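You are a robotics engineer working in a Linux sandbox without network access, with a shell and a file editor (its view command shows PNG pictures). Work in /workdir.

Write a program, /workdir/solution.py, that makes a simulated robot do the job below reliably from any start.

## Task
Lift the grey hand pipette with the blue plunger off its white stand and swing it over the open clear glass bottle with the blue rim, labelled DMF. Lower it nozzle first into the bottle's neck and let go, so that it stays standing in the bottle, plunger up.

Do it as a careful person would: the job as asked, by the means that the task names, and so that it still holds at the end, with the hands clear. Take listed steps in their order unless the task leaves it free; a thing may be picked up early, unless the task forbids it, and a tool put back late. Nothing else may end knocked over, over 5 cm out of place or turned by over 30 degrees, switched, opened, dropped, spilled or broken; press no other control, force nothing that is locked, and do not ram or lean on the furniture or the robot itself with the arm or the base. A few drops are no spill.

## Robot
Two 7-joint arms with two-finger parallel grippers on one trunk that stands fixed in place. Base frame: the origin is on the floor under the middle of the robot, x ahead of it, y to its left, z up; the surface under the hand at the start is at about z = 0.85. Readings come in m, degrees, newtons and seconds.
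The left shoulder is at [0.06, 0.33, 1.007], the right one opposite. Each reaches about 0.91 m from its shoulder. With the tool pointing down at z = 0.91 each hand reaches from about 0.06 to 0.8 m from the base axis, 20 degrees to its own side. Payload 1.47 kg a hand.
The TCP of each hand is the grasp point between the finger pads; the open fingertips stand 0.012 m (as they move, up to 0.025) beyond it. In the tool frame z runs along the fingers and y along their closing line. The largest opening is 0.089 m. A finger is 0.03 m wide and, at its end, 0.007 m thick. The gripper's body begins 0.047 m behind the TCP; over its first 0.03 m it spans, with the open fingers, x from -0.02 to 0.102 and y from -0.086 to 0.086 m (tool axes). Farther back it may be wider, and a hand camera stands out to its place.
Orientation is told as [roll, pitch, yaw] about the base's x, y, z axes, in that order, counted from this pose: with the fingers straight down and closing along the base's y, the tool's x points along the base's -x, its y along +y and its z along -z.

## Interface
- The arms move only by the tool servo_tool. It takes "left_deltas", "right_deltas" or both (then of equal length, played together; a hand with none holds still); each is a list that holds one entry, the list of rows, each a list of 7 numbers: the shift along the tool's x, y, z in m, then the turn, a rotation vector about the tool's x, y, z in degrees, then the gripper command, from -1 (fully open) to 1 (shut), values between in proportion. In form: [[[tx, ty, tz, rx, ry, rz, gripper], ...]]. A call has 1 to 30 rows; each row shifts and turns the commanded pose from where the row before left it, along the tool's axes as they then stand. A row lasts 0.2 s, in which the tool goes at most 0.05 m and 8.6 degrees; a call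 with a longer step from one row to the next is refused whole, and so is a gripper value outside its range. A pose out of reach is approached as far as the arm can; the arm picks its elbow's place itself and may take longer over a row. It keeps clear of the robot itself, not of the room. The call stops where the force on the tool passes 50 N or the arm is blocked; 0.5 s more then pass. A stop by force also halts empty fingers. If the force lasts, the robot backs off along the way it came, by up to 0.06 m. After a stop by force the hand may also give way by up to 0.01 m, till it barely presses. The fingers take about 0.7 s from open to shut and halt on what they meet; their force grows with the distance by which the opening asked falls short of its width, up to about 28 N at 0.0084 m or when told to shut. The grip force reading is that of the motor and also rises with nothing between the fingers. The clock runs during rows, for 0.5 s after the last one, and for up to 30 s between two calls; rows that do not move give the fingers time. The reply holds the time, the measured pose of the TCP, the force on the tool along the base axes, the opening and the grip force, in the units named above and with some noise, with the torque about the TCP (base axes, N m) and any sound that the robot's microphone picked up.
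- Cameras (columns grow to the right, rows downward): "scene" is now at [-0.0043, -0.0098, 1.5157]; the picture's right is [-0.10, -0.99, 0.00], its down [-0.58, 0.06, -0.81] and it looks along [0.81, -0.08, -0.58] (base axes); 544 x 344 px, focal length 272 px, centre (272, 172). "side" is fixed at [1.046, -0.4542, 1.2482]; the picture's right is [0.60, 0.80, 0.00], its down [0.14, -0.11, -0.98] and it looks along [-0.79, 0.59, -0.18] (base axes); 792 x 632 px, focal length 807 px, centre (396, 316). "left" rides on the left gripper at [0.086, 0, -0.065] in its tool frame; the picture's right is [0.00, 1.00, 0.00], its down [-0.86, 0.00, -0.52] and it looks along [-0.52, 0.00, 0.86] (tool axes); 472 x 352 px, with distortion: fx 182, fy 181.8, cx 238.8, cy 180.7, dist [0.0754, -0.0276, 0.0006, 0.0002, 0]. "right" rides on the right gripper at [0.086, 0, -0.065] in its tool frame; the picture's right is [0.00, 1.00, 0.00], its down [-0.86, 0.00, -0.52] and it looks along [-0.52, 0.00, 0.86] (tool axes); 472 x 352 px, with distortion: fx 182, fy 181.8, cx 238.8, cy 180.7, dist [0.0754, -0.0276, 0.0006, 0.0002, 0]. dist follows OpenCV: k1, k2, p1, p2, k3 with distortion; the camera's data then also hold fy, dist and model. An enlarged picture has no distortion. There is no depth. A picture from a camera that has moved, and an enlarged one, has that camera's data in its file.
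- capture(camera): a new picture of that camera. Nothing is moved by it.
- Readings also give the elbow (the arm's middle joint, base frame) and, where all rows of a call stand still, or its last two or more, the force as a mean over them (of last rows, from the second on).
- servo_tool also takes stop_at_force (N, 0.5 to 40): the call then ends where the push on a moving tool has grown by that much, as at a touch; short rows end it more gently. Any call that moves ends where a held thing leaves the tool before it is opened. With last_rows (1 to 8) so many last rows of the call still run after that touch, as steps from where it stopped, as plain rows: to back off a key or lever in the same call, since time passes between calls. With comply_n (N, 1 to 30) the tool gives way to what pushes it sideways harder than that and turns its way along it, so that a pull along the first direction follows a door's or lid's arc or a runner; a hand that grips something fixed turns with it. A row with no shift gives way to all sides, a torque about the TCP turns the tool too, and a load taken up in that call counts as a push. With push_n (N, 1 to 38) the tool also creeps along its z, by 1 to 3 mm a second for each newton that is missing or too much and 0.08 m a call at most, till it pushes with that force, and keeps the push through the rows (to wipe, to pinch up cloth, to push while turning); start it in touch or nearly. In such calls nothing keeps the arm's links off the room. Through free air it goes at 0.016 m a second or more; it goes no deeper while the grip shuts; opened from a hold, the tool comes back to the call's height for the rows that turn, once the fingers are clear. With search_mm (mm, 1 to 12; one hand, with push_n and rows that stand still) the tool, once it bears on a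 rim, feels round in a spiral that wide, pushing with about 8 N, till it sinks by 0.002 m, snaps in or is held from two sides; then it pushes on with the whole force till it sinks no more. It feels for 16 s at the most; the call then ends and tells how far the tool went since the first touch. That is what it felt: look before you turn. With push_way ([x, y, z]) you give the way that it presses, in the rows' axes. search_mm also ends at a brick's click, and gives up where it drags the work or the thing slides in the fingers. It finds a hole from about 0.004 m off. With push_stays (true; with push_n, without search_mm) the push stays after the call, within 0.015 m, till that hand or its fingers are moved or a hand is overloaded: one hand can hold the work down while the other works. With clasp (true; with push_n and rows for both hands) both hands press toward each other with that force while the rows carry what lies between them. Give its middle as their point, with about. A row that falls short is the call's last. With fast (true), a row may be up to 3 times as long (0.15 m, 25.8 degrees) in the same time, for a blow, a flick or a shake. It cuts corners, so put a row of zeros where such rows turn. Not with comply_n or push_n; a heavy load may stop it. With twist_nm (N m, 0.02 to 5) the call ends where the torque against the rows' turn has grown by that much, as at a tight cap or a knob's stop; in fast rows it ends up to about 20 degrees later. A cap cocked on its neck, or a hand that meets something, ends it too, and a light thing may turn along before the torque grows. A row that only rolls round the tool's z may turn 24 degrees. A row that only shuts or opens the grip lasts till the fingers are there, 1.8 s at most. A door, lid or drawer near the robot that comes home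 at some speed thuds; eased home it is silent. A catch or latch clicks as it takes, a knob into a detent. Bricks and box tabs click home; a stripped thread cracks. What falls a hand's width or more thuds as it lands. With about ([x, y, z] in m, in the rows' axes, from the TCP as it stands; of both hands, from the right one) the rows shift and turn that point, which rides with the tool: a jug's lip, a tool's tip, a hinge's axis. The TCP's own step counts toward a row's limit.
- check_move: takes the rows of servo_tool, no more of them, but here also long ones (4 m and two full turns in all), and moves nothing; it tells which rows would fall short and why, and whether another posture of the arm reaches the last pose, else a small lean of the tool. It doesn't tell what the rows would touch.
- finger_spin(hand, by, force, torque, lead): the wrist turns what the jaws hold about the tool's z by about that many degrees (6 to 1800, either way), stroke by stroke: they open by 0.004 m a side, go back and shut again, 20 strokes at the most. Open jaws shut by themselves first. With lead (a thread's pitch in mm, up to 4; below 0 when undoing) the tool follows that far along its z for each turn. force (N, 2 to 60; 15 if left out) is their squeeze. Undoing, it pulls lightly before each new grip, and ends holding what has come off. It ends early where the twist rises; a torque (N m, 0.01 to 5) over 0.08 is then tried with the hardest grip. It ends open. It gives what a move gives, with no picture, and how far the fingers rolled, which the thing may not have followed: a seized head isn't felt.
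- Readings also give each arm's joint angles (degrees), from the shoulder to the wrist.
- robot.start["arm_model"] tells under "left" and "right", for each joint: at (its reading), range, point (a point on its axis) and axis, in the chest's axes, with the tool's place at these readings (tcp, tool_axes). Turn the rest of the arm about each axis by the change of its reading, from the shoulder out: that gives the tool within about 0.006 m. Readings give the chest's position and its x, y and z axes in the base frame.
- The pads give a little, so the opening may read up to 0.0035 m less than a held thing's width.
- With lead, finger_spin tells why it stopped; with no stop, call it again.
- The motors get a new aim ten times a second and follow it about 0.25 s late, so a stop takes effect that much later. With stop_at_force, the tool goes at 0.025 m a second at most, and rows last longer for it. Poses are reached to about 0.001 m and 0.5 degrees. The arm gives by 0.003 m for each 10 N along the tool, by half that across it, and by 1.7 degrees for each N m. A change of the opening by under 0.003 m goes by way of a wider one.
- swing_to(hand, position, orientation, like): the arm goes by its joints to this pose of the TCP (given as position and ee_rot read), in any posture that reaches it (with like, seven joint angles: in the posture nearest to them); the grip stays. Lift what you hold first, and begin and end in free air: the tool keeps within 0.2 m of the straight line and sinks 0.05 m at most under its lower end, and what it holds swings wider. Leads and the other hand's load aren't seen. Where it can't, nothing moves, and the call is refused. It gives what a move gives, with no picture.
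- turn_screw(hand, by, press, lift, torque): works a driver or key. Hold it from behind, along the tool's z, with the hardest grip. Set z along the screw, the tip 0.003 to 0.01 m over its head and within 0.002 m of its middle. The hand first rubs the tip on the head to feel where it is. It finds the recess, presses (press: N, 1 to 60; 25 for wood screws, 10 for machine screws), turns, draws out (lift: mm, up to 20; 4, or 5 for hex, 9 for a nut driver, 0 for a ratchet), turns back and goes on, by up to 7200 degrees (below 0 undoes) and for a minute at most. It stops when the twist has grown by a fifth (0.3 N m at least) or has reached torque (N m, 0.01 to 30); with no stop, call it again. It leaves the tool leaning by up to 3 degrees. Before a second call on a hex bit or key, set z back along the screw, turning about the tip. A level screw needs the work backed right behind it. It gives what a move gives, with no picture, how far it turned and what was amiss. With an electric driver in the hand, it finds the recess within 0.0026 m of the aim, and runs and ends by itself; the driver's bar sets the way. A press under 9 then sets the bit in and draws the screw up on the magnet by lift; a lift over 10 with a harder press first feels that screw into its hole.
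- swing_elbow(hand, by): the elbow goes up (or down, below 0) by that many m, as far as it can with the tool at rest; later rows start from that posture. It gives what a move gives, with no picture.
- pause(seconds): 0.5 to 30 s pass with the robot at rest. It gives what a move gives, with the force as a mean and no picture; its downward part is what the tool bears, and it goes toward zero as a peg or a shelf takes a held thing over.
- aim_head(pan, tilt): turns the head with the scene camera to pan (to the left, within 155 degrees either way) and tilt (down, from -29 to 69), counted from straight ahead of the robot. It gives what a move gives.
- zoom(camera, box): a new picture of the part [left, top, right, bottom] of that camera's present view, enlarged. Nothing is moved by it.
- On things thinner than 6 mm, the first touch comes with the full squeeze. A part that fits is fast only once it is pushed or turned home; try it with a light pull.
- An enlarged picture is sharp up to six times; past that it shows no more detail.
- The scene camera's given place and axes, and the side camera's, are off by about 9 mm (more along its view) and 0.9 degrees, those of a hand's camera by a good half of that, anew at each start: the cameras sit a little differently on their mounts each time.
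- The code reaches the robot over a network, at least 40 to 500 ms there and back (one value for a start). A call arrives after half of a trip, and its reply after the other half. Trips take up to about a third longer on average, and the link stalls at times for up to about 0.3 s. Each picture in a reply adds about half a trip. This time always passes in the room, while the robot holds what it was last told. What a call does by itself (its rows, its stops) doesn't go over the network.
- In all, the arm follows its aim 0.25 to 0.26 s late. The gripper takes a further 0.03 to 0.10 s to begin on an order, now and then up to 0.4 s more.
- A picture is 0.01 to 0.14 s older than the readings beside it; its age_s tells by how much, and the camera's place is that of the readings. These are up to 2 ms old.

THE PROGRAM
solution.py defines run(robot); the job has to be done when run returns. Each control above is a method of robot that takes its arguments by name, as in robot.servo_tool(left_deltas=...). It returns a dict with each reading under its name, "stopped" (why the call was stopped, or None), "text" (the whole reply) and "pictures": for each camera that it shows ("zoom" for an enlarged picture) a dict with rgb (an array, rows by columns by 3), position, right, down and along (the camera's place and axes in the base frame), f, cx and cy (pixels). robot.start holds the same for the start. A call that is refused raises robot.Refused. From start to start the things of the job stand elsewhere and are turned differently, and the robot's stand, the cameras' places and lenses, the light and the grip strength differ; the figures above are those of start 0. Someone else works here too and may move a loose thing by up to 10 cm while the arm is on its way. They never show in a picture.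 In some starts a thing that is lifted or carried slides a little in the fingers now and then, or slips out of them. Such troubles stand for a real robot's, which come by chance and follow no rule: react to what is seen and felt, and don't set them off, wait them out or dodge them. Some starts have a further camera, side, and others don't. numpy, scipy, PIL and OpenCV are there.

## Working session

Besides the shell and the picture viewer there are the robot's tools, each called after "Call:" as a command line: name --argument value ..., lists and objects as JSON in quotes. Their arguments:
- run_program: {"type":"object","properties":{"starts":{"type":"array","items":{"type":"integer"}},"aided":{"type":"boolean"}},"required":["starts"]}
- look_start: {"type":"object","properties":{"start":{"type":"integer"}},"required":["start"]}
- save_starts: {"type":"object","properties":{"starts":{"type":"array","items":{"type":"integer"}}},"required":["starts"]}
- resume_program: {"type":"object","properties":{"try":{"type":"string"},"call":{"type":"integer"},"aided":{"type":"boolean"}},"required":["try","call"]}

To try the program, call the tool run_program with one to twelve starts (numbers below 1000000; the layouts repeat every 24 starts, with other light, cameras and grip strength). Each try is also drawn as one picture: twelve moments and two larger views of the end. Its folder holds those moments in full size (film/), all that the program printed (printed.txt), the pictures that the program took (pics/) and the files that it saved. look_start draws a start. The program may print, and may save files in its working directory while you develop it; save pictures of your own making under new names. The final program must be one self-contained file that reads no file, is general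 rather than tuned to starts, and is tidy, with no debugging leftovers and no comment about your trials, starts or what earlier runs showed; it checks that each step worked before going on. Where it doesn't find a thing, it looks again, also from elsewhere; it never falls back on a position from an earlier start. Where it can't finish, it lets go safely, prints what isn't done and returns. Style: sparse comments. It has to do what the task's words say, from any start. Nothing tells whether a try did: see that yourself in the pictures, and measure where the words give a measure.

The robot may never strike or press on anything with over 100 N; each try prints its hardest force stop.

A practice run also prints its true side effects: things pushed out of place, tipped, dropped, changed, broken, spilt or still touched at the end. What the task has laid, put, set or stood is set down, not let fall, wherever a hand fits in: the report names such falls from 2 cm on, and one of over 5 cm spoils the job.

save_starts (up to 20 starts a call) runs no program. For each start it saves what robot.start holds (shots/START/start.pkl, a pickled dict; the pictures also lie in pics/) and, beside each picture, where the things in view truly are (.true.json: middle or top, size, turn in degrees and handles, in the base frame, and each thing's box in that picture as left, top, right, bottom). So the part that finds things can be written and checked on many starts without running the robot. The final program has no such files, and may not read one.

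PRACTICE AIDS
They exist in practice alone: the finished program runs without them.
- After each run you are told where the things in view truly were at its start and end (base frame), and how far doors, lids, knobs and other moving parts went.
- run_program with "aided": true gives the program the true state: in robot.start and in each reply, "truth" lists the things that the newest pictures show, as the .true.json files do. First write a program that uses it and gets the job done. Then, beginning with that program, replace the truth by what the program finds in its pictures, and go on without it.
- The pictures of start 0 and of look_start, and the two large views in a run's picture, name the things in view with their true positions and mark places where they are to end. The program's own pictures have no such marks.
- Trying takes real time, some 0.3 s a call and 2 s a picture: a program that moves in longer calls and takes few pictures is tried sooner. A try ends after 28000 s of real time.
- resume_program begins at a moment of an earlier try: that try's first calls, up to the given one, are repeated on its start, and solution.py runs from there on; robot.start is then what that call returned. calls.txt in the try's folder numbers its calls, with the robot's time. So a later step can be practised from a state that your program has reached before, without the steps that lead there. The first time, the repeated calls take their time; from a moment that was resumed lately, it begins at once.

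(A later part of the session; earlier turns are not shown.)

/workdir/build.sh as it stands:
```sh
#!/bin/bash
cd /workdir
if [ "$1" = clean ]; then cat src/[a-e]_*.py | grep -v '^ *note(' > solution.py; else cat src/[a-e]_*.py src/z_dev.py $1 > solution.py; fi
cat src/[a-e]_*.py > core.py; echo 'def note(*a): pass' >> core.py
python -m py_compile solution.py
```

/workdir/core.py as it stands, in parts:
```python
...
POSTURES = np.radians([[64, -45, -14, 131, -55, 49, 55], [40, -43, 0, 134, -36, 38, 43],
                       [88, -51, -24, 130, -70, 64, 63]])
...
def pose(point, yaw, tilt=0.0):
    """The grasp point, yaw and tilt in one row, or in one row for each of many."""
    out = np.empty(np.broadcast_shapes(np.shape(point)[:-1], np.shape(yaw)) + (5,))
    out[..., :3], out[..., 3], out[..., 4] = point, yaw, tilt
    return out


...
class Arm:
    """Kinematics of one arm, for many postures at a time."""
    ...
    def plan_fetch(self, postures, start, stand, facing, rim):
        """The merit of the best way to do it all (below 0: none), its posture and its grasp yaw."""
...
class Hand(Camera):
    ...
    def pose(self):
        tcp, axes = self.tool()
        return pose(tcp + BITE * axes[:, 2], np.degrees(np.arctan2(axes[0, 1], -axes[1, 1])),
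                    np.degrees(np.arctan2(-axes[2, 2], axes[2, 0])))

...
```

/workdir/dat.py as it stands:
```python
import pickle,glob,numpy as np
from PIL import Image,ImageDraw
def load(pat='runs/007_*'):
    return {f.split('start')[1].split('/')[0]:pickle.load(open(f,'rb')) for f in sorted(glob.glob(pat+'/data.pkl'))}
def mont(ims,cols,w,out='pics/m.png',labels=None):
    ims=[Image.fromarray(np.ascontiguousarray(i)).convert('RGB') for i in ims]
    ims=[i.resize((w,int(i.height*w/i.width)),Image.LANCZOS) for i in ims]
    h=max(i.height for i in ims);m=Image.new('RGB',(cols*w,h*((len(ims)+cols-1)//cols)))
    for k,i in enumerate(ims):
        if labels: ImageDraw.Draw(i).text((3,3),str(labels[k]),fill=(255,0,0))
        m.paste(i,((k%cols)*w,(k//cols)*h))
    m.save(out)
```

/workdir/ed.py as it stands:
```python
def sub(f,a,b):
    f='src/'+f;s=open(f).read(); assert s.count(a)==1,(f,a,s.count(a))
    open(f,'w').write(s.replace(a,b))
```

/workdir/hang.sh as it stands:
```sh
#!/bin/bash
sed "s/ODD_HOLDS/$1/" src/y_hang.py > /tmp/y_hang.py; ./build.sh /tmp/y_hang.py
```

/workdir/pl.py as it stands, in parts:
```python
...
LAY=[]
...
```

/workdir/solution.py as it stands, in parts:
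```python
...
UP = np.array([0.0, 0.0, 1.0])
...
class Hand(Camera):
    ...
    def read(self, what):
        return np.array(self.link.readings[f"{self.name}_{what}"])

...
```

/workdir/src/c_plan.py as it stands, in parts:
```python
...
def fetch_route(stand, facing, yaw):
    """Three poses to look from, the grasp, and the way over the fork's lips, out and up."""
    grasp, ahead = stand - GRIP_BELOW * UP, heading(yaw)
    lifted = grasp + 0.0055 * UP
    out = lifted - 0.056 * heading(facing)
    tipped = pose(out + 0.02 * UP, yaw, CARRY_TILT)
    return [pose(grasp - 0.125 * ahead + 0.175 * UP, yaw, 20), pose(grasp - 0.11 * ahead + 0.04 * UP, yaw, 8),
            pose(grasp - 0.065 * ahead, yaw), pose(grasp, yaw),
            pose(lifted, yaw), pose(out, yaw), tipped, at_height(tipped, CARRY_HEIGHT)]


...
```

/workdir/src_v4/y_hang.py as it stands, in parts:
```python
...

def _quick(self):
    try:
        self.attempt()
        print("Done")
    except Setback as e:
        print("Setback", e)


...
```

View /workdir/pics/m.png

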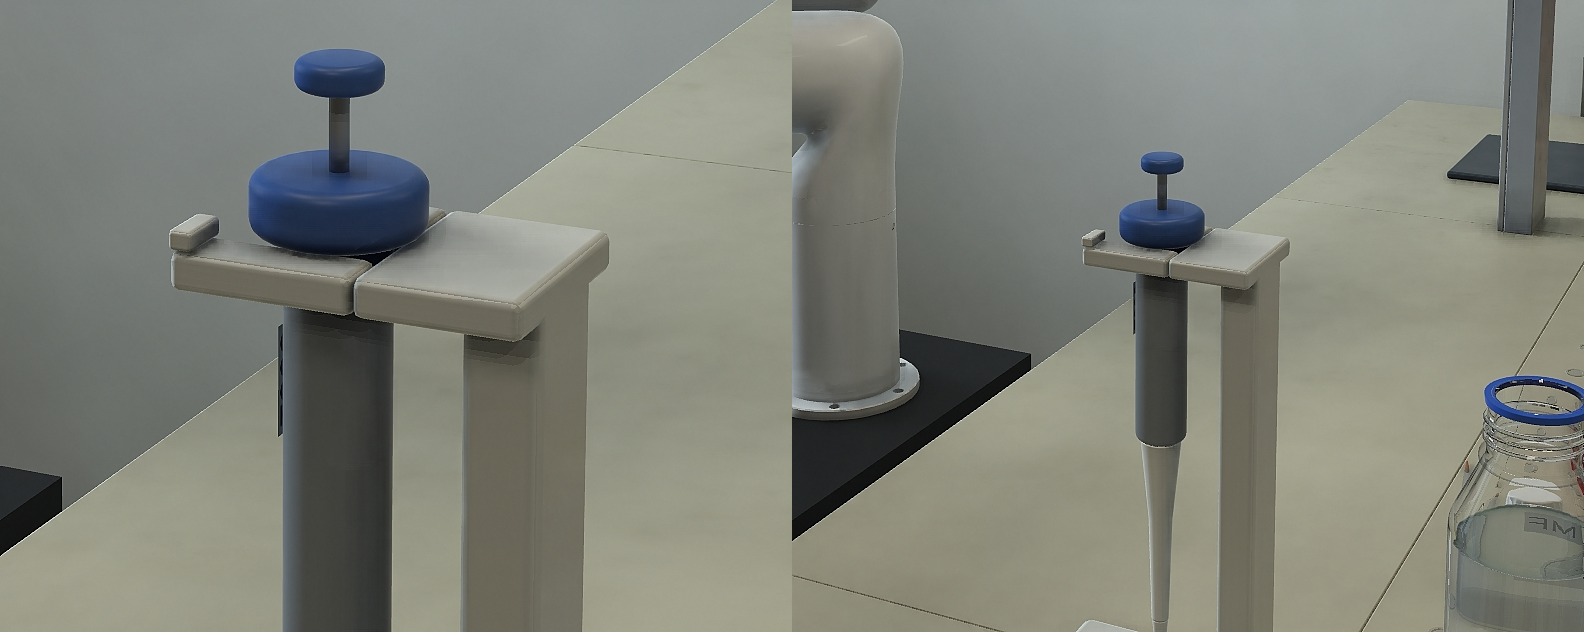

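```bash
cd /workdir && python - <<'E'
from ed import sub
sub('c_plan.py','lifted = grasp + 0.0055 * UP','lifted = grasp + 0.0063 * UP')
s=open('src/y_hang.py').read()
s=s[:s.index('\n\ndef _quick')]+'\n'
open('src/y_hang.py','w').write(s)
E
cat hang.sh; ./hang.sh "[(0,-0.036,-0.024)]"; tail -5 solution.py
```

```text
#!/bin/bash
sed "s/ODD_HOLDS/$1/" src/y_hang.py > /tmp/y_hang.py; ./build.sh /tmp/y_hang.py
    hand.hold = Hold()


Job.take = _otake
```

Call:
run_program --starts '[4,13,16,1]' --aided true

```text
start 4: the program ran to its end; ended at 217 s after 128 calls; force stops 0; side effects: none; picture: runs/032_start4/film.png
truly, at the start (base frame, m): hand pipette middle [0.55, -0.12, 0.985], turned -90.0 degrees; glass bottle middle [0.659, -0.132, 0.921], turned -2.0 degrees; pipette plunger middle [0.55, -0.12, 1.096], slid to -0.0 (shut 0.0, open 0.014); pipette stand middle [0.55, -0.12, 0.959], turned -90.0 degrees
truly, at the end (base frame, m): hand pipette middle [0.66, -0.131, 0.946], turned 173.0 degrees; glass bottle middle [0.659, -0.132, 0.921], turned -2.0 degrees; pipette plunger middle [0.653, -0.147, 1.055], slid to -0.0 (shut 0.0, open 0.014); pipette stand middle [0.55, -0.12, 0.959], turned -90.0 degrees; sample pot cap middle [0.669, 0.054, 0.901], turned -90.0 degrees; sample pot middle [0.669, 0.054, 0.877], turned -90.0 degrees; vial rack middle [0.751, 0.215, 0.93], turned -90.0 degrees; used pipette tip middle [0.617, 0.143, 0.853], turned -160.0 degrees; bottle cap middle [0.875, -0.012, 0.862], turned -90.0 degrees; tube cap middle [0.7, -0.416, 0.964], turned 175.0 degrees
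truly, parts that move: pipette plunger slides from 0 (shut) to 14 (open) mm: -0 at the start, -0 to -0 on the way, -0 at the end; tip drawer slides from 0 (shut) to 380 (open) mm: 0 at the start, 0 to 0 on the way, 0 at the end
Setback: the pipette slid in the fingers.
Setback: the left arm cannot lower the pipette into the bottle.
Done: the pipette stands in the bottle.

start 13: the program ran to its end; ended at 113 s after 70 calls; force stops 0; side effects: none; picture: runs/032_start13/film.png
truly, at the start (base frame, m): hand pipette middle [0.55, -0.12, 0.985], turned -90.0 degrees; glass bottle middle [0.677, -0.113, 0.921], turned 145.0 degrees; pipette plunger middle [0.55, -0.12, 1.096], slid to -0.0 (shut 0.0, open 0.014); pipette stand middle [0.55, -0.12, 0.959], turned -90.0 degrees; sample pot cap middle [0.669, 0.054, 0.901], turned -90.0 degrees; used pipette tip middle [0.617, 0.143, 0.853], turned -160.0 degrees; glass vial middle [0.72, 0.139, 0.943], turned -77.0 degrees; glass vial middle [0.72, 0.155, 0.943], turned -64.0 degrees; glass vial middle [0.72, 0.171, 0.943], turned -101.0 degrees; glass vial middle [0.72, 0.187, 0.943], turned -88.0 degrees; glass vial middle [0.72, 0.203, 0.943], turned -75.0 degrees; sample pot middle [0.669, 0.054, 0.877], turned -90.0 degrees; glass vial middle [0.72, 0.22, 0.943], turned -62.0 degrees
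truly, at the end (base frame, m): hand pipette middle [0.677, -0.111, 0.946], turned -179.0 degrees; glass bottle middle [0.677, -0.113, 0.921], turned 145.0 degrees; pipette plunger middle [0.673, -0.13, 1.054], slid to -0.0 (shut 0.0, open 0.014); pipette stand middle [0.55, -0.12, 0.959], turned -90.0 degrees; sample pot cap middle [0.669, 0.054, 0.901], turned -90.0 degrees; glass vial middle [0.72, 0.139, 0.943], turned -77.0 degrees; glass vial middle [0.72, 0.155, 0.943], turned -64.0 degrees; glass vial middle [0.72, 0.171, 0.943], turned -101.0 degrees; sample pot middle [0.669, 0.054, 0.877], turned -90.0 degrees; glass vial middle [0.72, 0.187, 0.943], turned -88.0 degrees; glass vial middle [0.741, 0.187, 0.943], turned -85.0 degrees; glass vial middle [0.72, 0.203, 0.943], turned -75.0 degrees; glass vial middle [0.741, 0.203, 0.943], turned -72.0 degrees; glass vial middle [0.72, 0.22, 0.943], turned -62.0 degrees; glass vial middle [0.741, 0.22, 0.943], turned -109.0 degrees; vial rack middle [0.751, 0.215, 0.93], turned -90.0 degrees
truly, parts that move: pipette plunger slides from 0 (shut) to 14 (open) mm: -0 at the start, -0 to -0 on the way, -0 at the end; tip drawer slides from 0 (shut) to 380 (open) mm: 0 at the start, 0 to 0 on the way, 0 at the end
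Setback: the pipette slid in the fingers.
Done: the pipette stands in the bottle.

start 16: the program ran to its end; ended at 71 s after 61 calls; force stops 0; side effects: none; picture: runs/032_start16/film.png
truly, at the start (base frame, m): hand pipette middle [0.5, -0.17, 0.985], turned -90.0 degrees; glass bottle middle [0.739, -0.173, 0.921], turned 69.0 degrees; pipette plunger middle [0.5, -0.17, 1.096], slid to -0.0 (shut 0.0, open 0.014)
truly, at the end (base frame, m): hand pipette middle [0.738, -0.174, 0.946], turned -119.0 degrees; glass bottle middle [0.739, -0.173, 0.921], turned 69.0 degrees; pipette plunger middle [0.751, -0.182, 1.055], slid to -0.0 (shut 0.0, open 0.014); pipette stand middle [0.5, -0.17, 0.959], turned -90.0 degrees; sample pot cap middle [0.619, 0.004, 0.901], turned -90.0 degrees; glass vial middle [0.67, 0.089, 0.943], turned -77.0 degrees; glass vial middle [0.67, 0.105, 0.943], turned -64.0 degrees; sample pot middle [0.619, 0.004, 0.877], turned -90.0 degrees; bottle cap middle [0.825, -0.062, 0.862], turned -90.0 degrees; tube cap middle [0.65, -0.466, 0.964], turned 175.0 degrees; vial rack middle [0.701, 0.165, 0.93], turned -90.0 degrees
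truly, parts that move: pipette plunger slides from 0 (shut) to 14 (open) mm: -0 at the start, -0 to -0 on the way, -0 at the end; tip drawer slides from 0 (shut) to 380 (open) mm: 0 at the start, 0 to 0 on the way, 0 at the end; shaker dial turns from 0 (shut) to 140 (open) degrees: 0 at the start, 0 to 0 on the way, 0 at the end
Setback: the pipette slid in the fingers.
Done: the pipette stands in the bottle.

start 1: the program ran to its end; ended at 78 s after 60 calls; force stops 0; side effects: none; picture: runs/032_start1/film.png
truly, at the start (base frame, m): hand pipette middle [0.5, -0.07, 0.985], turned -90.0 degrees; glass bottle middle [0.561, 0.291, 0.921], turned 88.0 degrees; pipette plunger middle [0.5, -0.07, 1.096], slid to -0.0 (shut 0.0, open 0.014); pipette stand middle [0.5, -0.07, 0.959], turned -90.0 degrees; sample pot cap middle [0.619, 0.104, 0.901], turned -90.0 degrees; sample pot middle [0.619, 0.104, 0.877], turned -90.0 degrees; used pipette tip middle [0.567, 0.193, 0.853], turned -160.0 degrees; glass vial middle [0.67, 0.189, 0.943], turned -77.0 degrees; glass vial middle [0.67, 0.205, 0.943], turned -64.0 degrees
truly, at the end (base frame, m): hand pipette middle [0.56, 0.29, 0.946], turned -63.0 degrees; glass bottle middle [0.561, 0.291, 0.921], turned 88.0 degrees; pipette plunger middle [0.575, 0.299, 1.055], slid to -0.0 (shut 0.0, open 0.014); glass vial middle [0.67, 0.27, 0.943], turned -62.0 degrees; glass vial middle [0.67, 0.253, 0.943], turned -75.0 degrees; glass vial middle [0.67, 0.286, 0.943], turned -99.0 degrees; glass vial middle [0.67, 0.237, 0.943], turned -88.0 degrees; glass vial middle [0.67, 0.302, 0.943], turned -86.0 degrees; glass vial middle [0.67, 0.221, 0.943], turned -101.0 degrees;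 glass vial middle [0.67, 0.318, 0.943], turned -73.0 degrees; glass vial middle [0.67, 0.205, 0.943], turned -64.0 degrees; glass vial middle [0.67, 0.334, 0.943], turned -110.0 degrees; glass vial middle [0.67, 0.189, 0.943], turned -77.0 degrees; glass vial middle [0.691, 0.27, 0.943], turned -109.0 degrees; glass vial middle [0.691, 0.253, 0.943], turned -72.0 degrees; glass vial middle [0.691, 0.286, 0.943], turned -96.0 degrees
truly, parts that move: pipette plunger slides from 0 (shut) to 14 (open) mm: -0 at the start, -0 to -0 on the way, -0 at the end; tip drawer slides from 0 (shut) to 380 (open) mm: 0 at the start, 0 to 0 on the way, 0 at the end
Setback: the pipette slid in the fingers.
Done: the pipette stands in the bottle.
```

```bash
cd /workdir && cat > /tmp/g.py <<'E'
import sys; sys.path.insert(0,'/workdir')
from core import *
from pl import LAY,st
from multiprocessing import Pool
print(sorted(set(tuple(S) for S,B in LAY)))
print(' '.join('(%.2f %.2f)'%tuple(B-S) for S,B in LAY))
A=[Arm(st,h) for h in('left','right')]
s0=[pose([.43,.1*s,1.25],-15.*s,30.) for s in(1,-1)]
def f(a):
    S,d=a;S=np.r_[S,1.0645];B=np.r_[S[:2]+d,.992]
    if abs(d[0])<.1 and abs(d[1])<.09: return '   .'
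    for k in (0,1):
        m=A[k].plan_fetch(POSTURES,s0[k],S,0.,B)[0]
        if m>.03: break
        if k==0: m0=m
    else:
        k,m=(0,m0) if m0>m else (1,m)
    return ' %s%2d'%('LR'[k],m*1e3) if m>0 else '  XX'
DX=(0.0,.05,.1,.13,.18,.26,.35);DY=(-.12,-.06,-.03,0,.03,.06,.1,.2,.3,.4)
for S in ((.55,-.17),(.55,-.07),(.5,-.17)):
    r=Pool(2).map(f,[(S,np.array([dx,dy])) for dx in DX for dy in DY])
    print(S);print('     '+''.join('%4d'%(dy*100) for dy in DY))
    for i,dx in enumerate(DX): print('%4d '%(dx*100)+''.join(r[i*len(DY):(i+1)*len(DY)]),flush=True)
E
time OMP_NUM_THREADS=1 python /tmp/g.py
```

```text
[(np.float64(0.5), np.float64(-0.17)), (np.float64(0.5), np.float64(-0.12)), (np.float64(0.5), np.float64(-0.07)), (np.float64(0.55), np.float64(-0.17)), (np.float64(0.55), np.float64(-0.12)), (np.float64(0.55), np.float64(-0.07))]
(0.19 0.09) (0.06 0.36) (0.35 0.29) (0.22 0.14) (0.11 -0.01) (0.11 0.08) (0.19 0.03) (0.05 0.36) (0.23 0.13) (0.19 0.08) (0.20 0.12) (0.34 0.20) (0.34 0.22) (0.13 0.01) (0.23 0.11) (0.22 0.12) (0.24 -0.00) (0.18 -0.02) (0.14 0.07) (0.14 0.08) (0.17 0.09) (0.17 0.09) (0.23 0.17) (0.30 0.35)
(0.55, -0.17)
      -12  -6  -3   0   3   6  10  20  30  40
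   0  L75   .   .   .   .   . L76 L76 L77 L76
   5  L75   .   .   .   .   . L75 L76 L76 L76
  10  L57 R51 R39 L38 L46 L52 L72 L76 L76 L75
  13  L57 R48 L39 L44 L46 L57 L62 L63 L63 L64
  18  R60 L45 L46 L46 L59 L60 L61 L62 L62 L62
  26  R54 R56 R59 R59 L60 L61 L61 L61 L61 L61
  35  R57 R41 R43 R54 R43 R59 R53 L61 L61 L61
(0.55, -0.07)
      -12  -6  -3   0   3   6  10  20  30  40
   0  L76   .   .   .   .   . L76 L76 L76 L76
   5  L75   .   .   .   .   . L71 L76 L76 L76
  10  L75 R50 L31 L40 L46 L50 L71 L76 L75 L75
  13  L63 L40 L40 L41 L46 L49 L62 L63 L63 L63
  18  L50 L45 L46 L44 L41 L60 L61 L61 L61 L62
  26  R60 L43 L46 L53 L60 L60 L61 L61 L61 L61
  35  R60 R59 R59 R41 R41  XX L61 L61 L61 L61
(0.5, -0.17)
      -12  -6  -3   0   3   6  10  20  30  40
   0  L75   .   .   .   .   . L76 L77 L76 L76
   5  L75   .   .   .   .   . L75 L76 L76 L76
  10  L75 R50 L31 L40 L41 L52 L72 L76 L76 L76
  13  L57 L40 L41 L44 L46 L57 L62 L63 L63 L64
  18  L38 L43 L43 L46 L59 L60 L61 L62 L62 L62
  26  R49 R54 L60 L60 L60 L61 L61 L61 L61 L62
  35  R54 R50 R54 R55 R55 R55 L61 L61 L61 L61
real	3m25.104s
user	6m33.964s
sys	0m2.753s
```

```bash
cd /workdir && ./build.sh clean && wc -l solution.py && (python -m pyflakes solution.py || true); awk 'length>120{print FILENAME": "FNR": "length}' solution.py; grep -n 'note(\|open(\|truth\|pickle' solution.py; grep -n '#' solution.py; python - <<'E'
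import ast,collections
t=ast.parse(open('/workdir/solution.py').read())
used=collections.Counter()
for n in ast.walk(t):
    if isinstance(n,ast.Name) and isinstance(n.ctx,ast.Load): used[n.id]+=1
    if isinstance(n,ast.Attribute) and isinstance(n.ctx,ast.Load): used[n.attr]+=1
for n in ast.walk(t):
    if isinstance(n,(ast.FunctionDef,ast.ClassDef)) and not used[n.name] and not n.name.startswith('__'): print('unused def',n.name)
    if isinstance(n,ast.Attribute) and isinstance(n.ctx,ast.Store) and not used[n.attr]: print('unused attr',n.attr)
    if isinstance(n,(ast.Import,ast.ImportFrom)):
        for a in n.names:
            if not used[a.asname or a.name]: print('unused import',a.name)
for n in t.body:
    if isinstance(n,ast.Assign):
        for x in ast.walk(n):
            if isinstance(x,ast.Name) and isinstance(x.ctx,ast.Store) and not used[x.id]: print('unused const',x.id)
for f in ast.walk(t):
    if isinstance(f,ast.FunctionDef):
        st={x.id for x in ast.walk(f) if isinstance(x,ast.Name) and isinstance(x.ctx,ast.Store)}|{a.arg for a in f.args.args}
        ld={x.id for x in ast.walk(f) if isinstance(x,ast.Name) and isinstance(x.ctx,ast.Load)}
        if st-ld-{'_','self'}: print('unused local',f.name,st-ld-{'_','self'})
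E
```

```text
1184 solution.py
14:FIXED = 1e-5  # the give of a quantity that a fit has to leave alone
16:# Labware, in m. The pipette's place is the middle of its collar's underside.
25:# Level fingers hold the body under the fork. They carry it tipped up a little,
26:# so that a pipette that slides comes to hang on them by its collar.
36:# Joint angles to set out from; they are the same for both arms.
40:# The tool's tilt at which the held pipette is upright; how far the grasp point then lies
41:# under the collar, and how far short of the pipette's axis.
45:# A thing's place and axis, and the share of its outline that the picture bore out.
91:# ---------------------------------------------------------------- seeing
120:        # The loose screw caps are a deeper, redder blue than collar and rim.
233:# A fallen pipette has its nozzle on the bench, and lies on its collar or leans on something.
299:# ---------------------------------------------------------------- planning
406:# Holds to try on a fallen pipette, best first. Only the first two suit the bottle.
410:# An obstacle; the first `spared` balls of the arm, counted from the held pipette on, may touch it.
430:# The hand's yaw over the bottle, how far it nods on the way there to spare the wrist a twist,
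431:# and how far the elbow is then raised.
443:        self.limits[3, 1] = np.radians(170)  # folded further, the wrist nears the shoulder
487:        # From the wrist back along the forearm, and out along the axes of wrist and elbow.
554:# ---------------------------------------------------------------- the robot
770:# ---------------------------------------------------------------- the job
837:    # ---- finding things
917:    # ---- from the stand
985:    # ---- from and to the bench
1056:    # ---- into the bottle
python3.13: No module named pyflakes
```

Call:
run_program --starts '[2040,2041,2042,2043,2044,2045,2046,2047,2048,2049,2050,2051]'

```text
start 2040: the program ran to its end; ended at 79 s after 56 calls; force stops 0; side effects: none; picture: runs/033_start2040/film.png
truly, at the start (base frame, m): hand pipette middle [0.5, -0.07, 0.985], turned -90.0 degrees; glass bottle middle [0.688, 0.023, 0.921], turned -115.0 degrees; pipette plunger middle [0.5, -0.07, 1.096], slid to -0.0 (shut 0.0, open 0.014); pipette stand middle [0.5, -0.07, 0.959], turned -90.0 degrees; sample pot cap middle [0.619, 0.104, 0.901], turned -90.0 degrees; glass vial middle [0.67, 0.189, 0.943], turned -77.0 degrees; glass vial middle [0.67, 0.221, 0.943], turned -101.0 degrees; used pipette tip middle [0.567, 0.193, 0.853], turned -160.0 degrees; sample pot middle [0.619, 0.104, 0.877], turned -90.0 degrees; glass vial middle [0.691, 0.237, 0.943], turned -85.0 degrees; glass vial middle [0.691, 0.253, 0.943], turned -72.0 degrees
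truly, at the end (base frame, m): hand pipette middle [0.683, 0.022, 0.945], turned -111.0 degrees; glass bottle middle [0.688, 0.023, 0.921], turned -115.0 degrees; pipette plunger middle [0.708, 0.021, 1.052], slid to -0.0 (shut 0.0, open 0.014); glass vial middle [0.67, 0.189, 0.943], turned -77.0 degrees; sample pot cap middle [0.619, 0.104, 0.901], turned -90.0 degrees; glass vial middle [0.67, 0.221, 0.943], turned -101.0 degrees; pipette stand middle [0.5, -0.07, 0.959], turned -90.0 degrees; glass vial middle [0.691, 0.237, 0.943], turned -85.0 degrees; glass vial middle [0.711, 0.237, 0.943], turned -82.0 degrees; sample pot middle [0.619, 0.104, 0.877], turned -90.0 degrees; glass vial middle [0.732, 0.237, 0.943], turned -79.0 degrees; glass vial middle [0.691, 0.253, 0.943], turned -72.0 degrees; vial rack middle [0.701, 0.265, 0.93], turned -90.0 degrees; glass vial middle [0.691, 0.286, 0.943], turned -96.0 degrees; used pipette tip middle [0.567, 0.193, 0.853], turned -160.0 degrees; bottle cap middle [0.825, 0.038, 0.862], turned -90.0 degrees
truly, parts that move: pipette plunger slides from 0 (shut) to 14 (open) mm: -0 at the start, -0 to -0 on the way, -0 at the end; tip drawer slides from 0 (shut) to 380 (open) mm: 0 at the start, 0 to 0 on the way, 0 at the end
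Done: the pipette stands in the bottle.

start 2041: the program ran to its end; ended at 79 s after 54 calls; force stops 0; side effects: none; picture: runs/033_start2041/film.png
truly, at the start (base frame, m): hand pipette middle [0.5, -0.07, 0.985], turned -90.0 degrees; glass bottle middle [0.561, 0.291, 0.921], turned 88.0 degrees; pipette plunger middle [0.5, -0.07, 1.096], slid to -0.0 (shut 0.0, open 0.014); pipette stand middle [0.5, -0.07, 0.959], turned -90.0 degrees; sample pot cap middle [0.619, 0.104, 0.901], turned -90.0 degrees; sample pot middle [0.619, 0.104, 0.877], turned -90.0 degrees; used pipette tip middle [0.567, 0.193, 0.853], turned -160.0 degrees; glass vial middle [0.67, 0.189, 0.943], turned -77.0 degrees; glass vial middle [0.67, 0.205, 0.943], turned -64.0 degrees
truly, at the end (base frame, m): hand pipette middle [0.561, 0.291, 0.946], turned -67.0 degrees; glass bottle middle [0.561, 0.291, 0.921], turned 88.0 degrees; pipette plunger middle [0.575, 0.295, 1.056], slid to -0.0 (shut 0.0, open 0.014); glass vial middle [0.67, 0.254, 0.943], turned -75.0 degrees; glass vial middle [0.67, 0.27, 0.943], turned -62.0 degrees; glass vial middle [0.67, 0.237, 0.943], turned -88.0 degrees; glass vial middle [0.67, 0.286, 0.943], turned -99.0 degrees; glass vial middle [0.67, 0.221, 0.943], turned -101.0 degrees; glass vial middle [0.67, 0.302, 0.943], turned -86.0 degrees; glass vial middle [0.67, 0.205, 0.943], turned -64.0 degrees; glass vial middle [0.67, 0.318, 0.943], turned -73.0 degrees; glass vial middle [0.67, 0.189, 0.943], turned -77.0 degrees; glass vial middle [0.691, 0.254, 0.943], turned -72.0 degrees; glass vial middle [0.691, 0.27, 0.943], turned -109.0 degrees; glass vial middle [0.691, 0.237, 0.943], turned -85.0 degrees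; glass vial middle [0.691, 0.286, 0.943], turned -96.0 degrees
truly, parts that move: pipette plunger slides from 0 (shut) to 14 (open) mm: -0 at the start, -0 to -0 on the way, -0 at the end; tip drawer slides from 0 (shut) to 380 (open) mm: 0 at the start, 0 to 0 on the way, 0 at the end
Done: the pipette stands in the bottle.

start 2042: the program ran to its end; ended at 68 s after 57 calls; force stops 0; side effects: none; picture: runs/033_start2042/film.png
truly, at the start (base frame, m): hand pipette middle [0.5, -0.17, 0.985], turned -90.0 degrees; glass bottle middle [0.846, 0.124, 0.921], turned -38.0 degrees; pipette plunger middle [0.5, -0.17, 1.096], slid to -0.0 (shut 0.0, open 0.014); pipette stand middle [0.5, -0.17, 0.959], turned -90.0 degrees
truly, at the end (base frame, m): hand pipette middle [0.843, 0.123, 0.946], turned -92.0 degrees; glass bottle middle [0.846, 0.124, 0.921], turned -38.0 degrees; pipette plunger middle [0.835, 0.12, 1.056], slid to -0.0 (shut 0.0, open 0.014); glass vial middle [0.732, 0.137, 0.943], turned -79.0 degrees; glass vial middle [0.732, 0.153, 0.943], turned -66.0 degrees; glass vial middle [0.732, 0.17, 0.943], turned -103.0 degrees; glass vial middle [0.711, 0.137, 0.943], turned -82.0 degrees; glass vial middle [0.711, 0.153, 0.943], turned -69.0 degrees; glass vial middle [0.732, 0.186, 0.943], turned -90.0 degrees; glass vial middle [0.711, 0.17, 0.943], turned -106.0 degrees; glass vial middle [0.691, 0.137, 0.943], turned -85.0 degrees; glass vial middle [0.732, 0.202, 0.943], turned -77.0 degrees; shaker dial middle [0.949, 0.123, 0.976], turned to 0.0 degrees (shut 0.0, open 140.0); glass vial middle [0.711, 0.186, 0.943], turned -93.0 degrees; glass vial middle [0.691, 0.153, 0.943], turned -72.0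 degrees; glass vial middle [0.691, 0.17, 0.943], turned -109.0 degrees
truly, parts that move: pipette plunger slides from 0 (shut) to 14 (open) mm: -0 at the start, -0 to -0 on the way, -0 at the end; tip drawer slides from 0 (shut) to 380 (open) mm: 0 at the start, 0 to 0 on the way, 0 at the end; shaker dial turns from 0 (shut) to 140 (open) degrees: 0 at the start, 0 to 0 on the way, 0 at the end
Done: the pipette stands in the bottle.

start 2043: the program ran to its end; ended at 73 s after 71 calls; force stops 0; side effects: none; picture: runs/033_start2043/film.png
truly, at the start (base frame, m): hand pipette middle [0.5, -0.12, 0.985], turned -90.0 degrees; glass bottle middle [0.72, 0.022, 0.921], turned -29.0 degrees; pipette plunger middle [0.5, -0.12, 1.096], slid to -0.0 (shut 0.0, open 0.014); pipette stand middle [0.5, -0.12, 0.959], turned -90.0 degrees; glass vial middle [0.67, 0.139, 0.943], turned -77.0 degrees; sample pot cap middle [0.619, 0.054, 0.901], turned -90.0 degrees; glass vial middle [0.67, 0.187, 0.943], turned -88.0 degrees; used pipette tip middle [0.567, 0.143, 0.853], turned -160.0 degrees; sample pot middle [0.619, 0.054, 0.877], turned -90.0 degrees
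truly, at the end (base frame, m): hand pipette middle [0.726, 0.022, 0.945], turned -56.0 degrees; glass bottle middle [0.72, 0.022, 0.921], turned -29.0 degrees
truly, parts that move: pipette plunger slides from 0 (shut) to 14 (open) mm: -0 at the start, -0 to -0 on the way, -0 at the end; tip drawer slides from 0 (shut) to 380 (open) mm: 0 at the start, 0 to 0 on the way, 0 at the end; shaker dial turns from 0 (shut) to 140 (open) degrees: 0 at the start, 0 to 0 on the way, 0 at the end
Setback: the pipette was not seen standing in the bottle.
Done: the pipette stands in the bottle.

start 2044: the program ran to its end; ended at 86 s after 67 calls; force stops 0; side effects: none; picture: runs/033_start2044/film.png
truly, at the start (base frame, m): hand pipette middle [0.55, -0.12, 0.985], turned -90.0 degrees; glass bottle middle [0.659, -0.132, 0.921], turned -2.0 degrees; pipette plunger middle [0.55, -0.12, 1.096], slid to -0.0 (shut 0.0, open 0.014); pipette stand middle [0.55, -0.12, 0.959], turned -90.0 degrees
truly, at the end (base frame, m): hand pipette middle [0.66, -0.131, 0.946], turned 180.0 degrees; glass bottle middle [0.659, -0.132, 0.921], turned -2.0 degrees; pipette plunger middle [0.659, -0.148, 1.055], slid to -0.0 (shut 0.0, open 0.014); pipette stand middle [0.55, -0.12, 0.959], turned -90.0 degrees; sample pot cap middle [0.669, 0.054, 0.901], turned -90.0 degrees; sample pot middle [0.669, 0.054, 0.877], turned -90.0 degrees; vial rack middle [0.751, 0.215, 0.93], turned -90.0 degrees; used pipette tip middle [0.617, 0.143, 0.853], turned -160.0 degrees; bottle cap middle [0.875, -0.012, 0.862], turned -90.0 degrees; tube cap middle [0.7, -0.416, 0.964], turned 175.0 degrees
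truly, parts that move: pipette plunger slides from 0 (shut) to 14 (open) mm: -0 at the start, -0 to -0 on the way, -0 at the end; tip drawer slides from 0 (shut) to 380 (open) mm: 0 at the start, 0 to 0 on the way, 0 at the end
Done: the pipette stands in the bottle.

start 2045: the program ran to its end; ended at 75 s after 55 calls; force stops 0; side effects: none; picture: runs/033_start2045/film.png
truly, at the start (base frame, m): hand pipette middle [0.5, -0.17, 0.985], turned -90.0 degrees; glass bottle middle [0.613, -0.086, 0.921], turned 88.0 degrees; pipette plunger middle [0.5, -0.17, 1.096], slid to -0.0 (shut 0.0, open 0.014); glass vial middle [0.67, 0.089, 0.943], turned -77.0 degrees; glass vial middle [0.67, 0.105, 0.943], turned -64.0 degrees; glass vial middle [0.67, 0.121, 0.943], turned -101.0 degrees; glass vial middle [0.67, 0.137, 0.943], turned -88.0 degrees; glass vial middle [0.67, 0.153, 0.943], turned -75.0 degrees; sample pot cap middle [0.619, 0.004, 0.901], turned -90.0 degrees; glass vial middle [0.691, 0.137, 0.943], turned -85.0 degrees; glass vial middle [0.67, 0.17, 0.943], turned -62.0 degrees; glass vial middle [0.691, 0.153, 0.943], turned -72.0 degrees; glass vial middle [0.67, 0.186, 0.943], turned -99.0 degrees; glass vial middle [0.691, 0.17, 0.943], turned -109.0 degrees; glass vial middle [0.67, 0.202, 0.943], turned -86.0 degrees; glass vial middle [0.691, 0.186, 0.943], turned -96.0 degrees
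truly, at the end (base frame, m): hand pipette middle [0.612, -0.085, 0.946], turned -103.0 degrees; glass bottle middle [0.613, -0.086, 0.921], turned 88.0 degrees; pipette plunger middle [0.629, -0.085, 1.055], slid to -0.0 (shut 0.0, open 0.014); pipette stand middle [0.499, -0.17, 0.959], turned -90.0 degrees; sample pot cap middle [0.619, 0.004, 0.901], turned -90.0 degrees; glass vial middle [0.67, 0.089, 0.943], turned -77.0 degrees; glass vial middle [0.67, 0.105, 0.943], turned -64.0 degrees; glass vial middle [0.67, 0.121, 0.943], turned -101.0 degrees; sample pot middle [0.619, 0.004, 0.877], turned -90.0 degrees; glass vial middle [0.67, 0.137, 0.943], turned -88.0 degrees; glass vial middle [0.691, 0.137, 0.943], turned -85.0 degrees; glass vial middle [0.67, 0.153, 0.943], turned -75.0 degrees; glass vial middle [0.691, 0.153, 0.943], turned -72.0 degrees; glass vial middle [0.67, 0.17, 0.943], turned -62.0 degrees; glass vial middle [0.691, 0.17, 0.943], turned -109.0 degrees; glass vial middle [0.67, 0.186, 0.943], turned -99.0 degrees
truly, parts that move: pipette plunger slides from 0 (shut) to 14 (open) mm: -0 at the start, -0 to -0 on the way, -0 at the end; tip drawer slides from 0 (shut) to 380 (open) mm: 0 at the start, 0 to 0 on the way, 0 at the end
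Done: the pipette stands in the bottle.

start 2046: the program ran to its end; ended at 74 s after 56 calls; force stops 0; side effects: none; picture: runs/033_start2046/film.png
truly, at the start (base frame, m): hand pipette middle [0.55, -0.07, 0.985], turned -90.0 degrees; glass bottle middle [0.738, -0.039, 0.921], turned 91.0 degrees; pipette plunger middle [0.55, -0.07, 1.096], slid to -0.0 (shut 0.0, open 0.014); pipette stand middle [0.55, -0.07, 0.959], turned -90.0 degrees; sample pot cap middle [0.669, 0.104, 0.901], turned -90.0 degrees; used pipette tip middle [0.617, 0.193, 0.853], turned -160.0 degrees
truly, at the end (base frame, m): hand pipette middle [0.741, -0.045, 0.944], turned -145.0 degrees; glass bottle middle [0.738, -0.039, 0.921], turned 91.0 degrees; pipette plunger middle [0.722, -0.026, 1.052], slid to -0.0 (shut 0.0, open 0.014); sample pot cap middle [0.669, 0.104, 0.901], turned -90.0 degrees; pipette stand middle [0.55, -0.07, 0.959], turned -90.0 degrees; glass vial middle [0.72, 0.189, 0.943], turned -77.0 degrees; glass vial middle [0.72, 0.205, 0.943], turned -64.0 degrees; glass vial middle [0.72, 0.221, 0.943], turned -101.0 degrees; sample pot middle [0.669, 0.104, 0.877], turned -90.0 degrees; glass vial middle [0.72, 0.237, 0.943], turned -88.0 degrees; glass vial middle [0.741, 0.237, 0.943], turned -85.0 degrees; glass vial middle [0.761, 0.237, 0.943], turned -82.0 degrees; glass vial middle [0.72, 0.253, 0.943], turned -75.0 degrees; glass vial middle [0.782, 0.237, 0.943], turned -79.0 degrees; glass vial middle [0.741, 0.253, 0.943], turned -72.0 degrees; glass vial middle [0.761, 0.253, 0.943], turned -69.0 degrees
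truly, parts that move: pipette plunger slides from 0 (shut) to 14 (open) mm: -0 at the start, -0 to -0 on the way, -0 at the end; tip drawer slides from 0 (shut) to 380 (open) mm: 0 at the start, 0 to 0 on the way, 0 at the end
Done: the pipette stands in the bottle.

start 2047: the program ran to its end; ended at 77 s after 57 calls; force stops 0; side effects: none; picture: runs/033_start2047/film.png
truly, at the start (base frame, m): hand pipette middle [0.55, -0.17, 0.985], turned -90.0 degrees; glass bottle middle [0.605, 0.191, 0.921], turned -2.0 degrees; pipette plunger middle [0.55, -0.17, 1.096], slid to -0.0 (shut 0.0, open 0.014); pipette stand middle [0.55, -0.17, 0.959], turned -90.0 degrees; sample pot cap middle [0.669, 0.004, 0.901], turned -90.0 degrees; sample pot middle [0.669, 0.004, 0.877], turned -90.0 degrees
truly, at the end (base frame, m): hand pipette middle [0.606, 0.19, 0.946], turned -102.0 degrees; glass bottle middle [0.605, 0.191, 0.921], turned -2.0 degrees; pipette plunger middle [0.59, 0.185, 1.055], slid to -0.0 (shut 0.0, open 0.014); glass vial middle [0.72, 0.186, 0.943], turned -99.0 degrees; glass vial middle [0.72, 0.202, 0.943], turned -86.0 degrees; glass vial middle [0.72, 0.17, 0.943], turned -62.0 degrees; glass vial middle [0.72, 0.218, 0.943], turned -73.0 degrees; glass vial middle [0.72, 0.154, 0.943], turned -75.0 degrees; glass vial middle [0.72, 0.235, 0.943], turned -110.0 degrees; glass vial middle [0.72, 0.137, 0.943], turned -88.0 degrees; glass vial middle [0.72, 0.121, 0.943], turned -101.0 degrees; glass vial middle [0.72, 0.105, 0.943], turned -64.0 degrees; glass vial middle [0.741, 0.186, 0.943], turned -96.0 degrees; glass vial middle [0.741, 0.202, 0.943], turned -83.0 degrees; glass vial middle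 [0.741, 0.17, 0.943], turned -109.0 degrees; glass vial middle [0.741, 0.218, 0.943], turned -70.0 degrees
truly, parts that move: pipette plunger slides from 0 (shut) to 14 (open) mm: -0 at the start, -0 to -0 on the way, -0 at the end; tip drawer slides from 0 (shut) to 380 (open) mm: 0 at the start, 0 to 0 on the way, 0 at the end
Done: the pipette stands in the bottle.

start 2048: the program ran to its end; ended at 67 s after 58 calls; force stops 0; side effects: none; picture: runs/033_start2048/film.png
truly, at the start (base frame, m): hand pipette middle [0.55, -0.12, 0.985], turned -90.0 degrees; glass bottle middle [0.784, 0.007, 0.921], turned 44.0 degrees; pipette plunger middle [0.55, -0.12, 1.096], slid to -0.0 (shut 0.0, open 0.014); pipette stand middle [0.55, -0.12, 0.959], turned -90.0 degrees
truly, at the end (base frame, m): hand pipette middle [0.783, 0.007, 0.946], turned -101.0 degrees; glass bottle middle [0.784, 0.007, 0.921], turned 44.0 degrees; pipette plunger middle [0.792, -0.007, 1.055], slid to -0.0 (shut 0.0, open 0.014); glass vial middle [0.72, 0.139, 0.943], turned -77.0 degrees; glass vial middle [0.72, 0.155, 0.943], turned -64.0 degrees; glass vial middle [0.72, 0.171, 0.943], turned -101.0 degrees; sample pot cap middle [0.669, 0.054, 0.901], turned -90.0 degrees; glass vial middle [0.72, 0.187, 0.943], turned -88.0 degrees; glass vial middle [0.741, 0.187, 0.943], turned -85.0 degrees; glass vial middle [0.72, 0.203, 0.943], turned -75.0 degrees; sample pot middle [0.669, 0.054, 0.877], turned -90.0 degrees; vial rack middle [0.751, 0.215, 0.93], turned -90.0 degrees; pipette stand middle [0.549, -0.12, 0.959], turned -90.0 degrees; bottle cap middle [0.875, -0.012, 0.862], turned -90.0 degrees; used pipette tip middle [0.617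, 0.143, 0.853], turned -160.0 degrees; shaker dial middle [0.999, 0.173, 0.976], turned to 0.0 degrees (shut 0.0, open 140.0)
truly, parts that move: pipette plunger slides from 0 (shut) to 14 (open) mm: -0 at the start, -0 to -0 on the way, -0 at the end; tip drawer slides from 0 (shut) to 380 (open) mm: 0 at the start, 0 to 0 on the way, 0 at the end; shaker dial turns from 0 (shut) to 140 (open) degrees: 0 at the start, 0 to 0 on the way, 0 at the end
Done: the pipette stands in the bottle.

start 2049: the program ran to its end; ended at 62 s after 57 calls; force stops 0; side effects: none; picture: runs/033_start2049/film.png
truly, at the start (base frame, m): hand pipette middle [0.5, -0.12, 0.985], turned -90.0 degrees; glass bottle middle [0.688, -0.043, 0.921], turned -60.0 degrees; pipette plunger middle [0.5, -0.12, 1.096], slid to -0.0 (shut 0.0, open 0.014); pipette stand middle [0.5, -0.12, 0.959], turned -90.0 degrees
truly, at the end (base frame, m): hand pipette middle [0.685, -0.041, 0.945], turned -125.0 degrees; glass bottle middle [0.688, -0.043, 0.921], turned -60.0 degrees; pipette plunger middle [0.706, -0.048, 1.053], slid to -0.0 (shut 0.0, open 0.014); glass vial middle [0.67, 0.139, 0.943], turned -77.0 degrees; sample pot cap middle [0.619, 0.054, 0.901], turned -90.0 degrees; glass vial middle [0.67, 0.155, 0.943], turned -64.0 degrees; pipette stand middle [0.5, -0.12, 0.959], turned -90.0 degrees; sample pot middle [0.619, 0.054, 0.877], turned -90.0 degrees; vial rack middle [0.701, 0.215, 0.93], turned -90.0 degrees; used pipette tip middle [0.567, 0.143, 0.853], turned -160.0 degrees; bottle cap middle [0.825, -0.012, 0.862], turned -90.0 degrees
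truly, parts that move: pipette plunger slides from 0 (shut) to 14 (open) mm: -0 at the start, -0 to -0 on the way, -0 at the end; tip drawer slides from 0 (shut) to 380 (open) mm: 0 at the start, 0 to 0 on the way, 0 at the end; shaker dial turns from 0 (shut) to 140 (open) degrees: 0 at the start, 0 to 0 on the way, 0 at the end
Done: the pipette stands in the bottle.

start 2050: the program ran to its end; ended at 65 s after 55 calls; force stops 0; side effects: none; picture: runs/033_start2050/film.png
truly, at the start (base frame, m): hand pipette middle [0.55, -0.12, 0.985], turned -90.0 degrees; glass bottle middle [0.748, -0.001, 0.921], turned 99.0 degrees; pipette plunger middle [0.55, -0.12, 1.096], slid to -0.0 (shut 0.0, open 0.014); pipette stand middle [0.55, -0.12, 0.959], turned -90.0 degrees
truly, at the end (base frame, m): hand pipette middle [0.746, -0.001, 0.946], turned -104.0 degrees; glass bottle middle [0.748, -0.001, 0.921], turned 99.0 degrees; pipette plunger middle [0.754, -0.016, 1.055], slid to -0.0 (shut 0.0, open 0.014); glass vial middle [0.72, 0.139, 0.943], turned -77.0 degrees; glass vial middle [0.72, 0.155, 0.943], turned -64.0 degrees; sample pot cap middle [0.669, 0.054, 0.901], turned -90.0 degrees; glass vial middle [0.72, 0.171, 0.943], turned -101.0 degrees; glass vial middle [0.72, 0.187, 0.943], turned -88.0 degrees; glass vial middle [0.741, 0.187, 0.943], turned -85.0 degrees; glass vial middle [0.761, 0.187, 0.943], turned -82.0 degrees; pipette stand middle [0.55, -0.12, 0.959], turned -90.0 degrees; glass vial middle [0.72, 0.203, 0.943], turned -75.0 degrees; glass vial middle [0.741, 0.203, 0.943], turned -72.0 degrees; glass vial middle [0.782, 0.187, 0.943], turned -79.0 degrees; sample pot middle [0.669, 0.054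, 0.877], turned -90.0 degrees; glass vial middle [0.761, 0.203, 0.943], turned -69.0 degrees
truly, parts that move: pipette plunger slides from 0 (shut) to 14 (open) mm: -0 at the start, -0 to -0 on the way, -0 at the end; tip drawer slides from 0 (shut) to 380 (open) mm: 0 at the start, 0 to 0 on the way, 0 at the end
Done: the pipette stands in the bottle.

start 2051: the program ran to its end; ended at 64 s after 56 calls; force stops 0; side effects: none; picture: runs/033_start2051/film.png
truly, at the start (base frame, m): hand pipette middle [0.5, -0.17, 0.985], turned -90.0 degrees; glass bottle middle [0.836, 0.031, 0.921], turned 136.0 degrees; pipette plunger middle [0.5, -0.17, 1.096], slid to -0.0 (shut 0.0, open 0.014); glass vial middle [0.67, 0.105, 0.943], turned -64.0 degrees; glass vial middle [0.67, 0.121, 0.943], turned -101.0 degrees; glass vial middle [0.67, 0.089, 0.943], turned -77.0 degrees; glass vial middle [0.67, 0.137, 0.943], turned -88.0 degrees; pipette stand middle [0.5, -0.17, 0.959], turned -90.0 degrees; glass vial middle [0.67, 0.153, 0.943], turned -75.0 degrees; glass vial middle [0.67, 0.17, 0.943], turned -62.0 degrees; glass vial middle [0.67, 0.186, 0.943], turned -99.0 degrees; sample pot cap middle [0.619, 0.004, 0.901], turned -90.0 degrees; glass vial middle [0.67, 0.202, 0.943], turned -86.0 degrees; used pipette tip middle [0.567, 0.093, 0.853], turned -160.0 degrees; glass vial middle [0.67, 0.218, 0.943], turned -73.0 degrees; glass vial middle [0.691, 0.137, 0.943], turned -85.0 degrees
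truly, at the end (base frame, m): hand pipette middle [0.834, 0.033, 0.946], turned -100.0 degrees; glass bottle middle [0.836, 0.031, 0.921], turned 136.0 degrees; pipette plunger middle [0.831, 0.041, 1.056], slid to -0.0 (shut 0.0, open 0.014); glass vial middle [0.732, 0.137, 0.943], turned -79.0 degrees; glass vial middle [0.67, 0.089, 0.943], turned -77.0 degrees; glass vial middle [0.711, 0.137, 0.943], turned -82.0 degrees; glass vial middle [0.67, 0.105, 0.943], turned -64.0 degrees; glass vial middle [0.732, 0.153, 0.943], turned -66.0 degrees; glass vial middle [0.691, 0.137, 0.943], turned -85.0 degrees; glass vial middle [0.67, 0.121, 0.943], turned -101.0 degrees; glass vial middle [0.711, 0.153, 0.943], turned -69.0 degrees; shaker dial middle [0.949, 0.123, 0.976], turned to 0.0 degrees (shut 0.0, open 140.0); glass vial middle [0.732, 0.17, 0.943], turned -103.0 degrees; glass vial middle [0.67, 0.137, 0.943], turned -88.0 degrees; glass vial middle [0.691, 0.153, 0.943], turned -72.0 degrees; glass vial middle [0.711, 0.17, 0.943], turned -106.0 degrees
truly, parts that move: pipette plunger slides from 0 (shut) to 14 (open) mm: -0 at the start, -0 to -0 on the way, -0 at the end; tip drawer slides from 0 (shut) to 380 (open) mm: 0 at the start, 0 to 0 on the way, 0 at the end; shaker dial turns from 0 (shut) to 140 (open) degrees: 0 at the start, 0 to 0 on the way, 0 at the end
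Done: the pipette stands in the bottle.
```

```bash
cd /workdir && tail -22 runs/033_start2043/calls.txt | cut -c1-150; ls runs/033_start2043/pics/*.png | tail -14 | tr '\n' ' '; python - <<'E'
from dat import mont
from PIL import Image
import numpy as np,glob,json
fs=sorted(glob.glob('runs/033_start2043/pics/*.png'))[-12:]
mont([np.array(Image.open(f).convert('RGB')) for f in fs],4,380,labels=[f.split('/')[-1] for f in fs])
E
```

```text
50 53.7 s zoom
51 57.4 s servo_tool
52 58.4 s servo_tool
53 59.8 s servo_tool
54 62.0 s servo_tool
55 62.1 s zoom
56 64.8 s servo_tool
57 65.8 s servo_tool
58 69.4 s swing_to
59 70.5 s aim_head
60 70.6 s capture
61 70.8 s zoom
62 71.0 s zoom
63 71.2 s zoom
64 71.3 s zoom
65 71.5 s zoom
66 71.7 s zoom
67 71.9 s zoom
68 72.1 s zoom
69 72.3 s zoom
70 72.5 s zoom
71 72.7 s zoom
runs/033_start2043/pics/058_zoom.png runs/033_start2043/pics/064_zoom.png runs/033_start2043/pics/070_scene.png runs/033_start2043/pics/071_zoom.png runs/033_start2043/pics/072_zoom.png runs/033_start2043/pics/073_zoom.png runs/033_start2043/pics/074_zoom.png runs/033_start2043/pics/075_zoom.png runs/033_start2043/pics/076_zoom.png runs/033_start2043/pics/077_zoom.png runs/033_start2043/pics/078_zoom.png runs/033_start2043/pics/079_zoom.png runs/033_start2043/pics/080_zoom.png runs/033_start2043/pics/081_zoom.png 
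```

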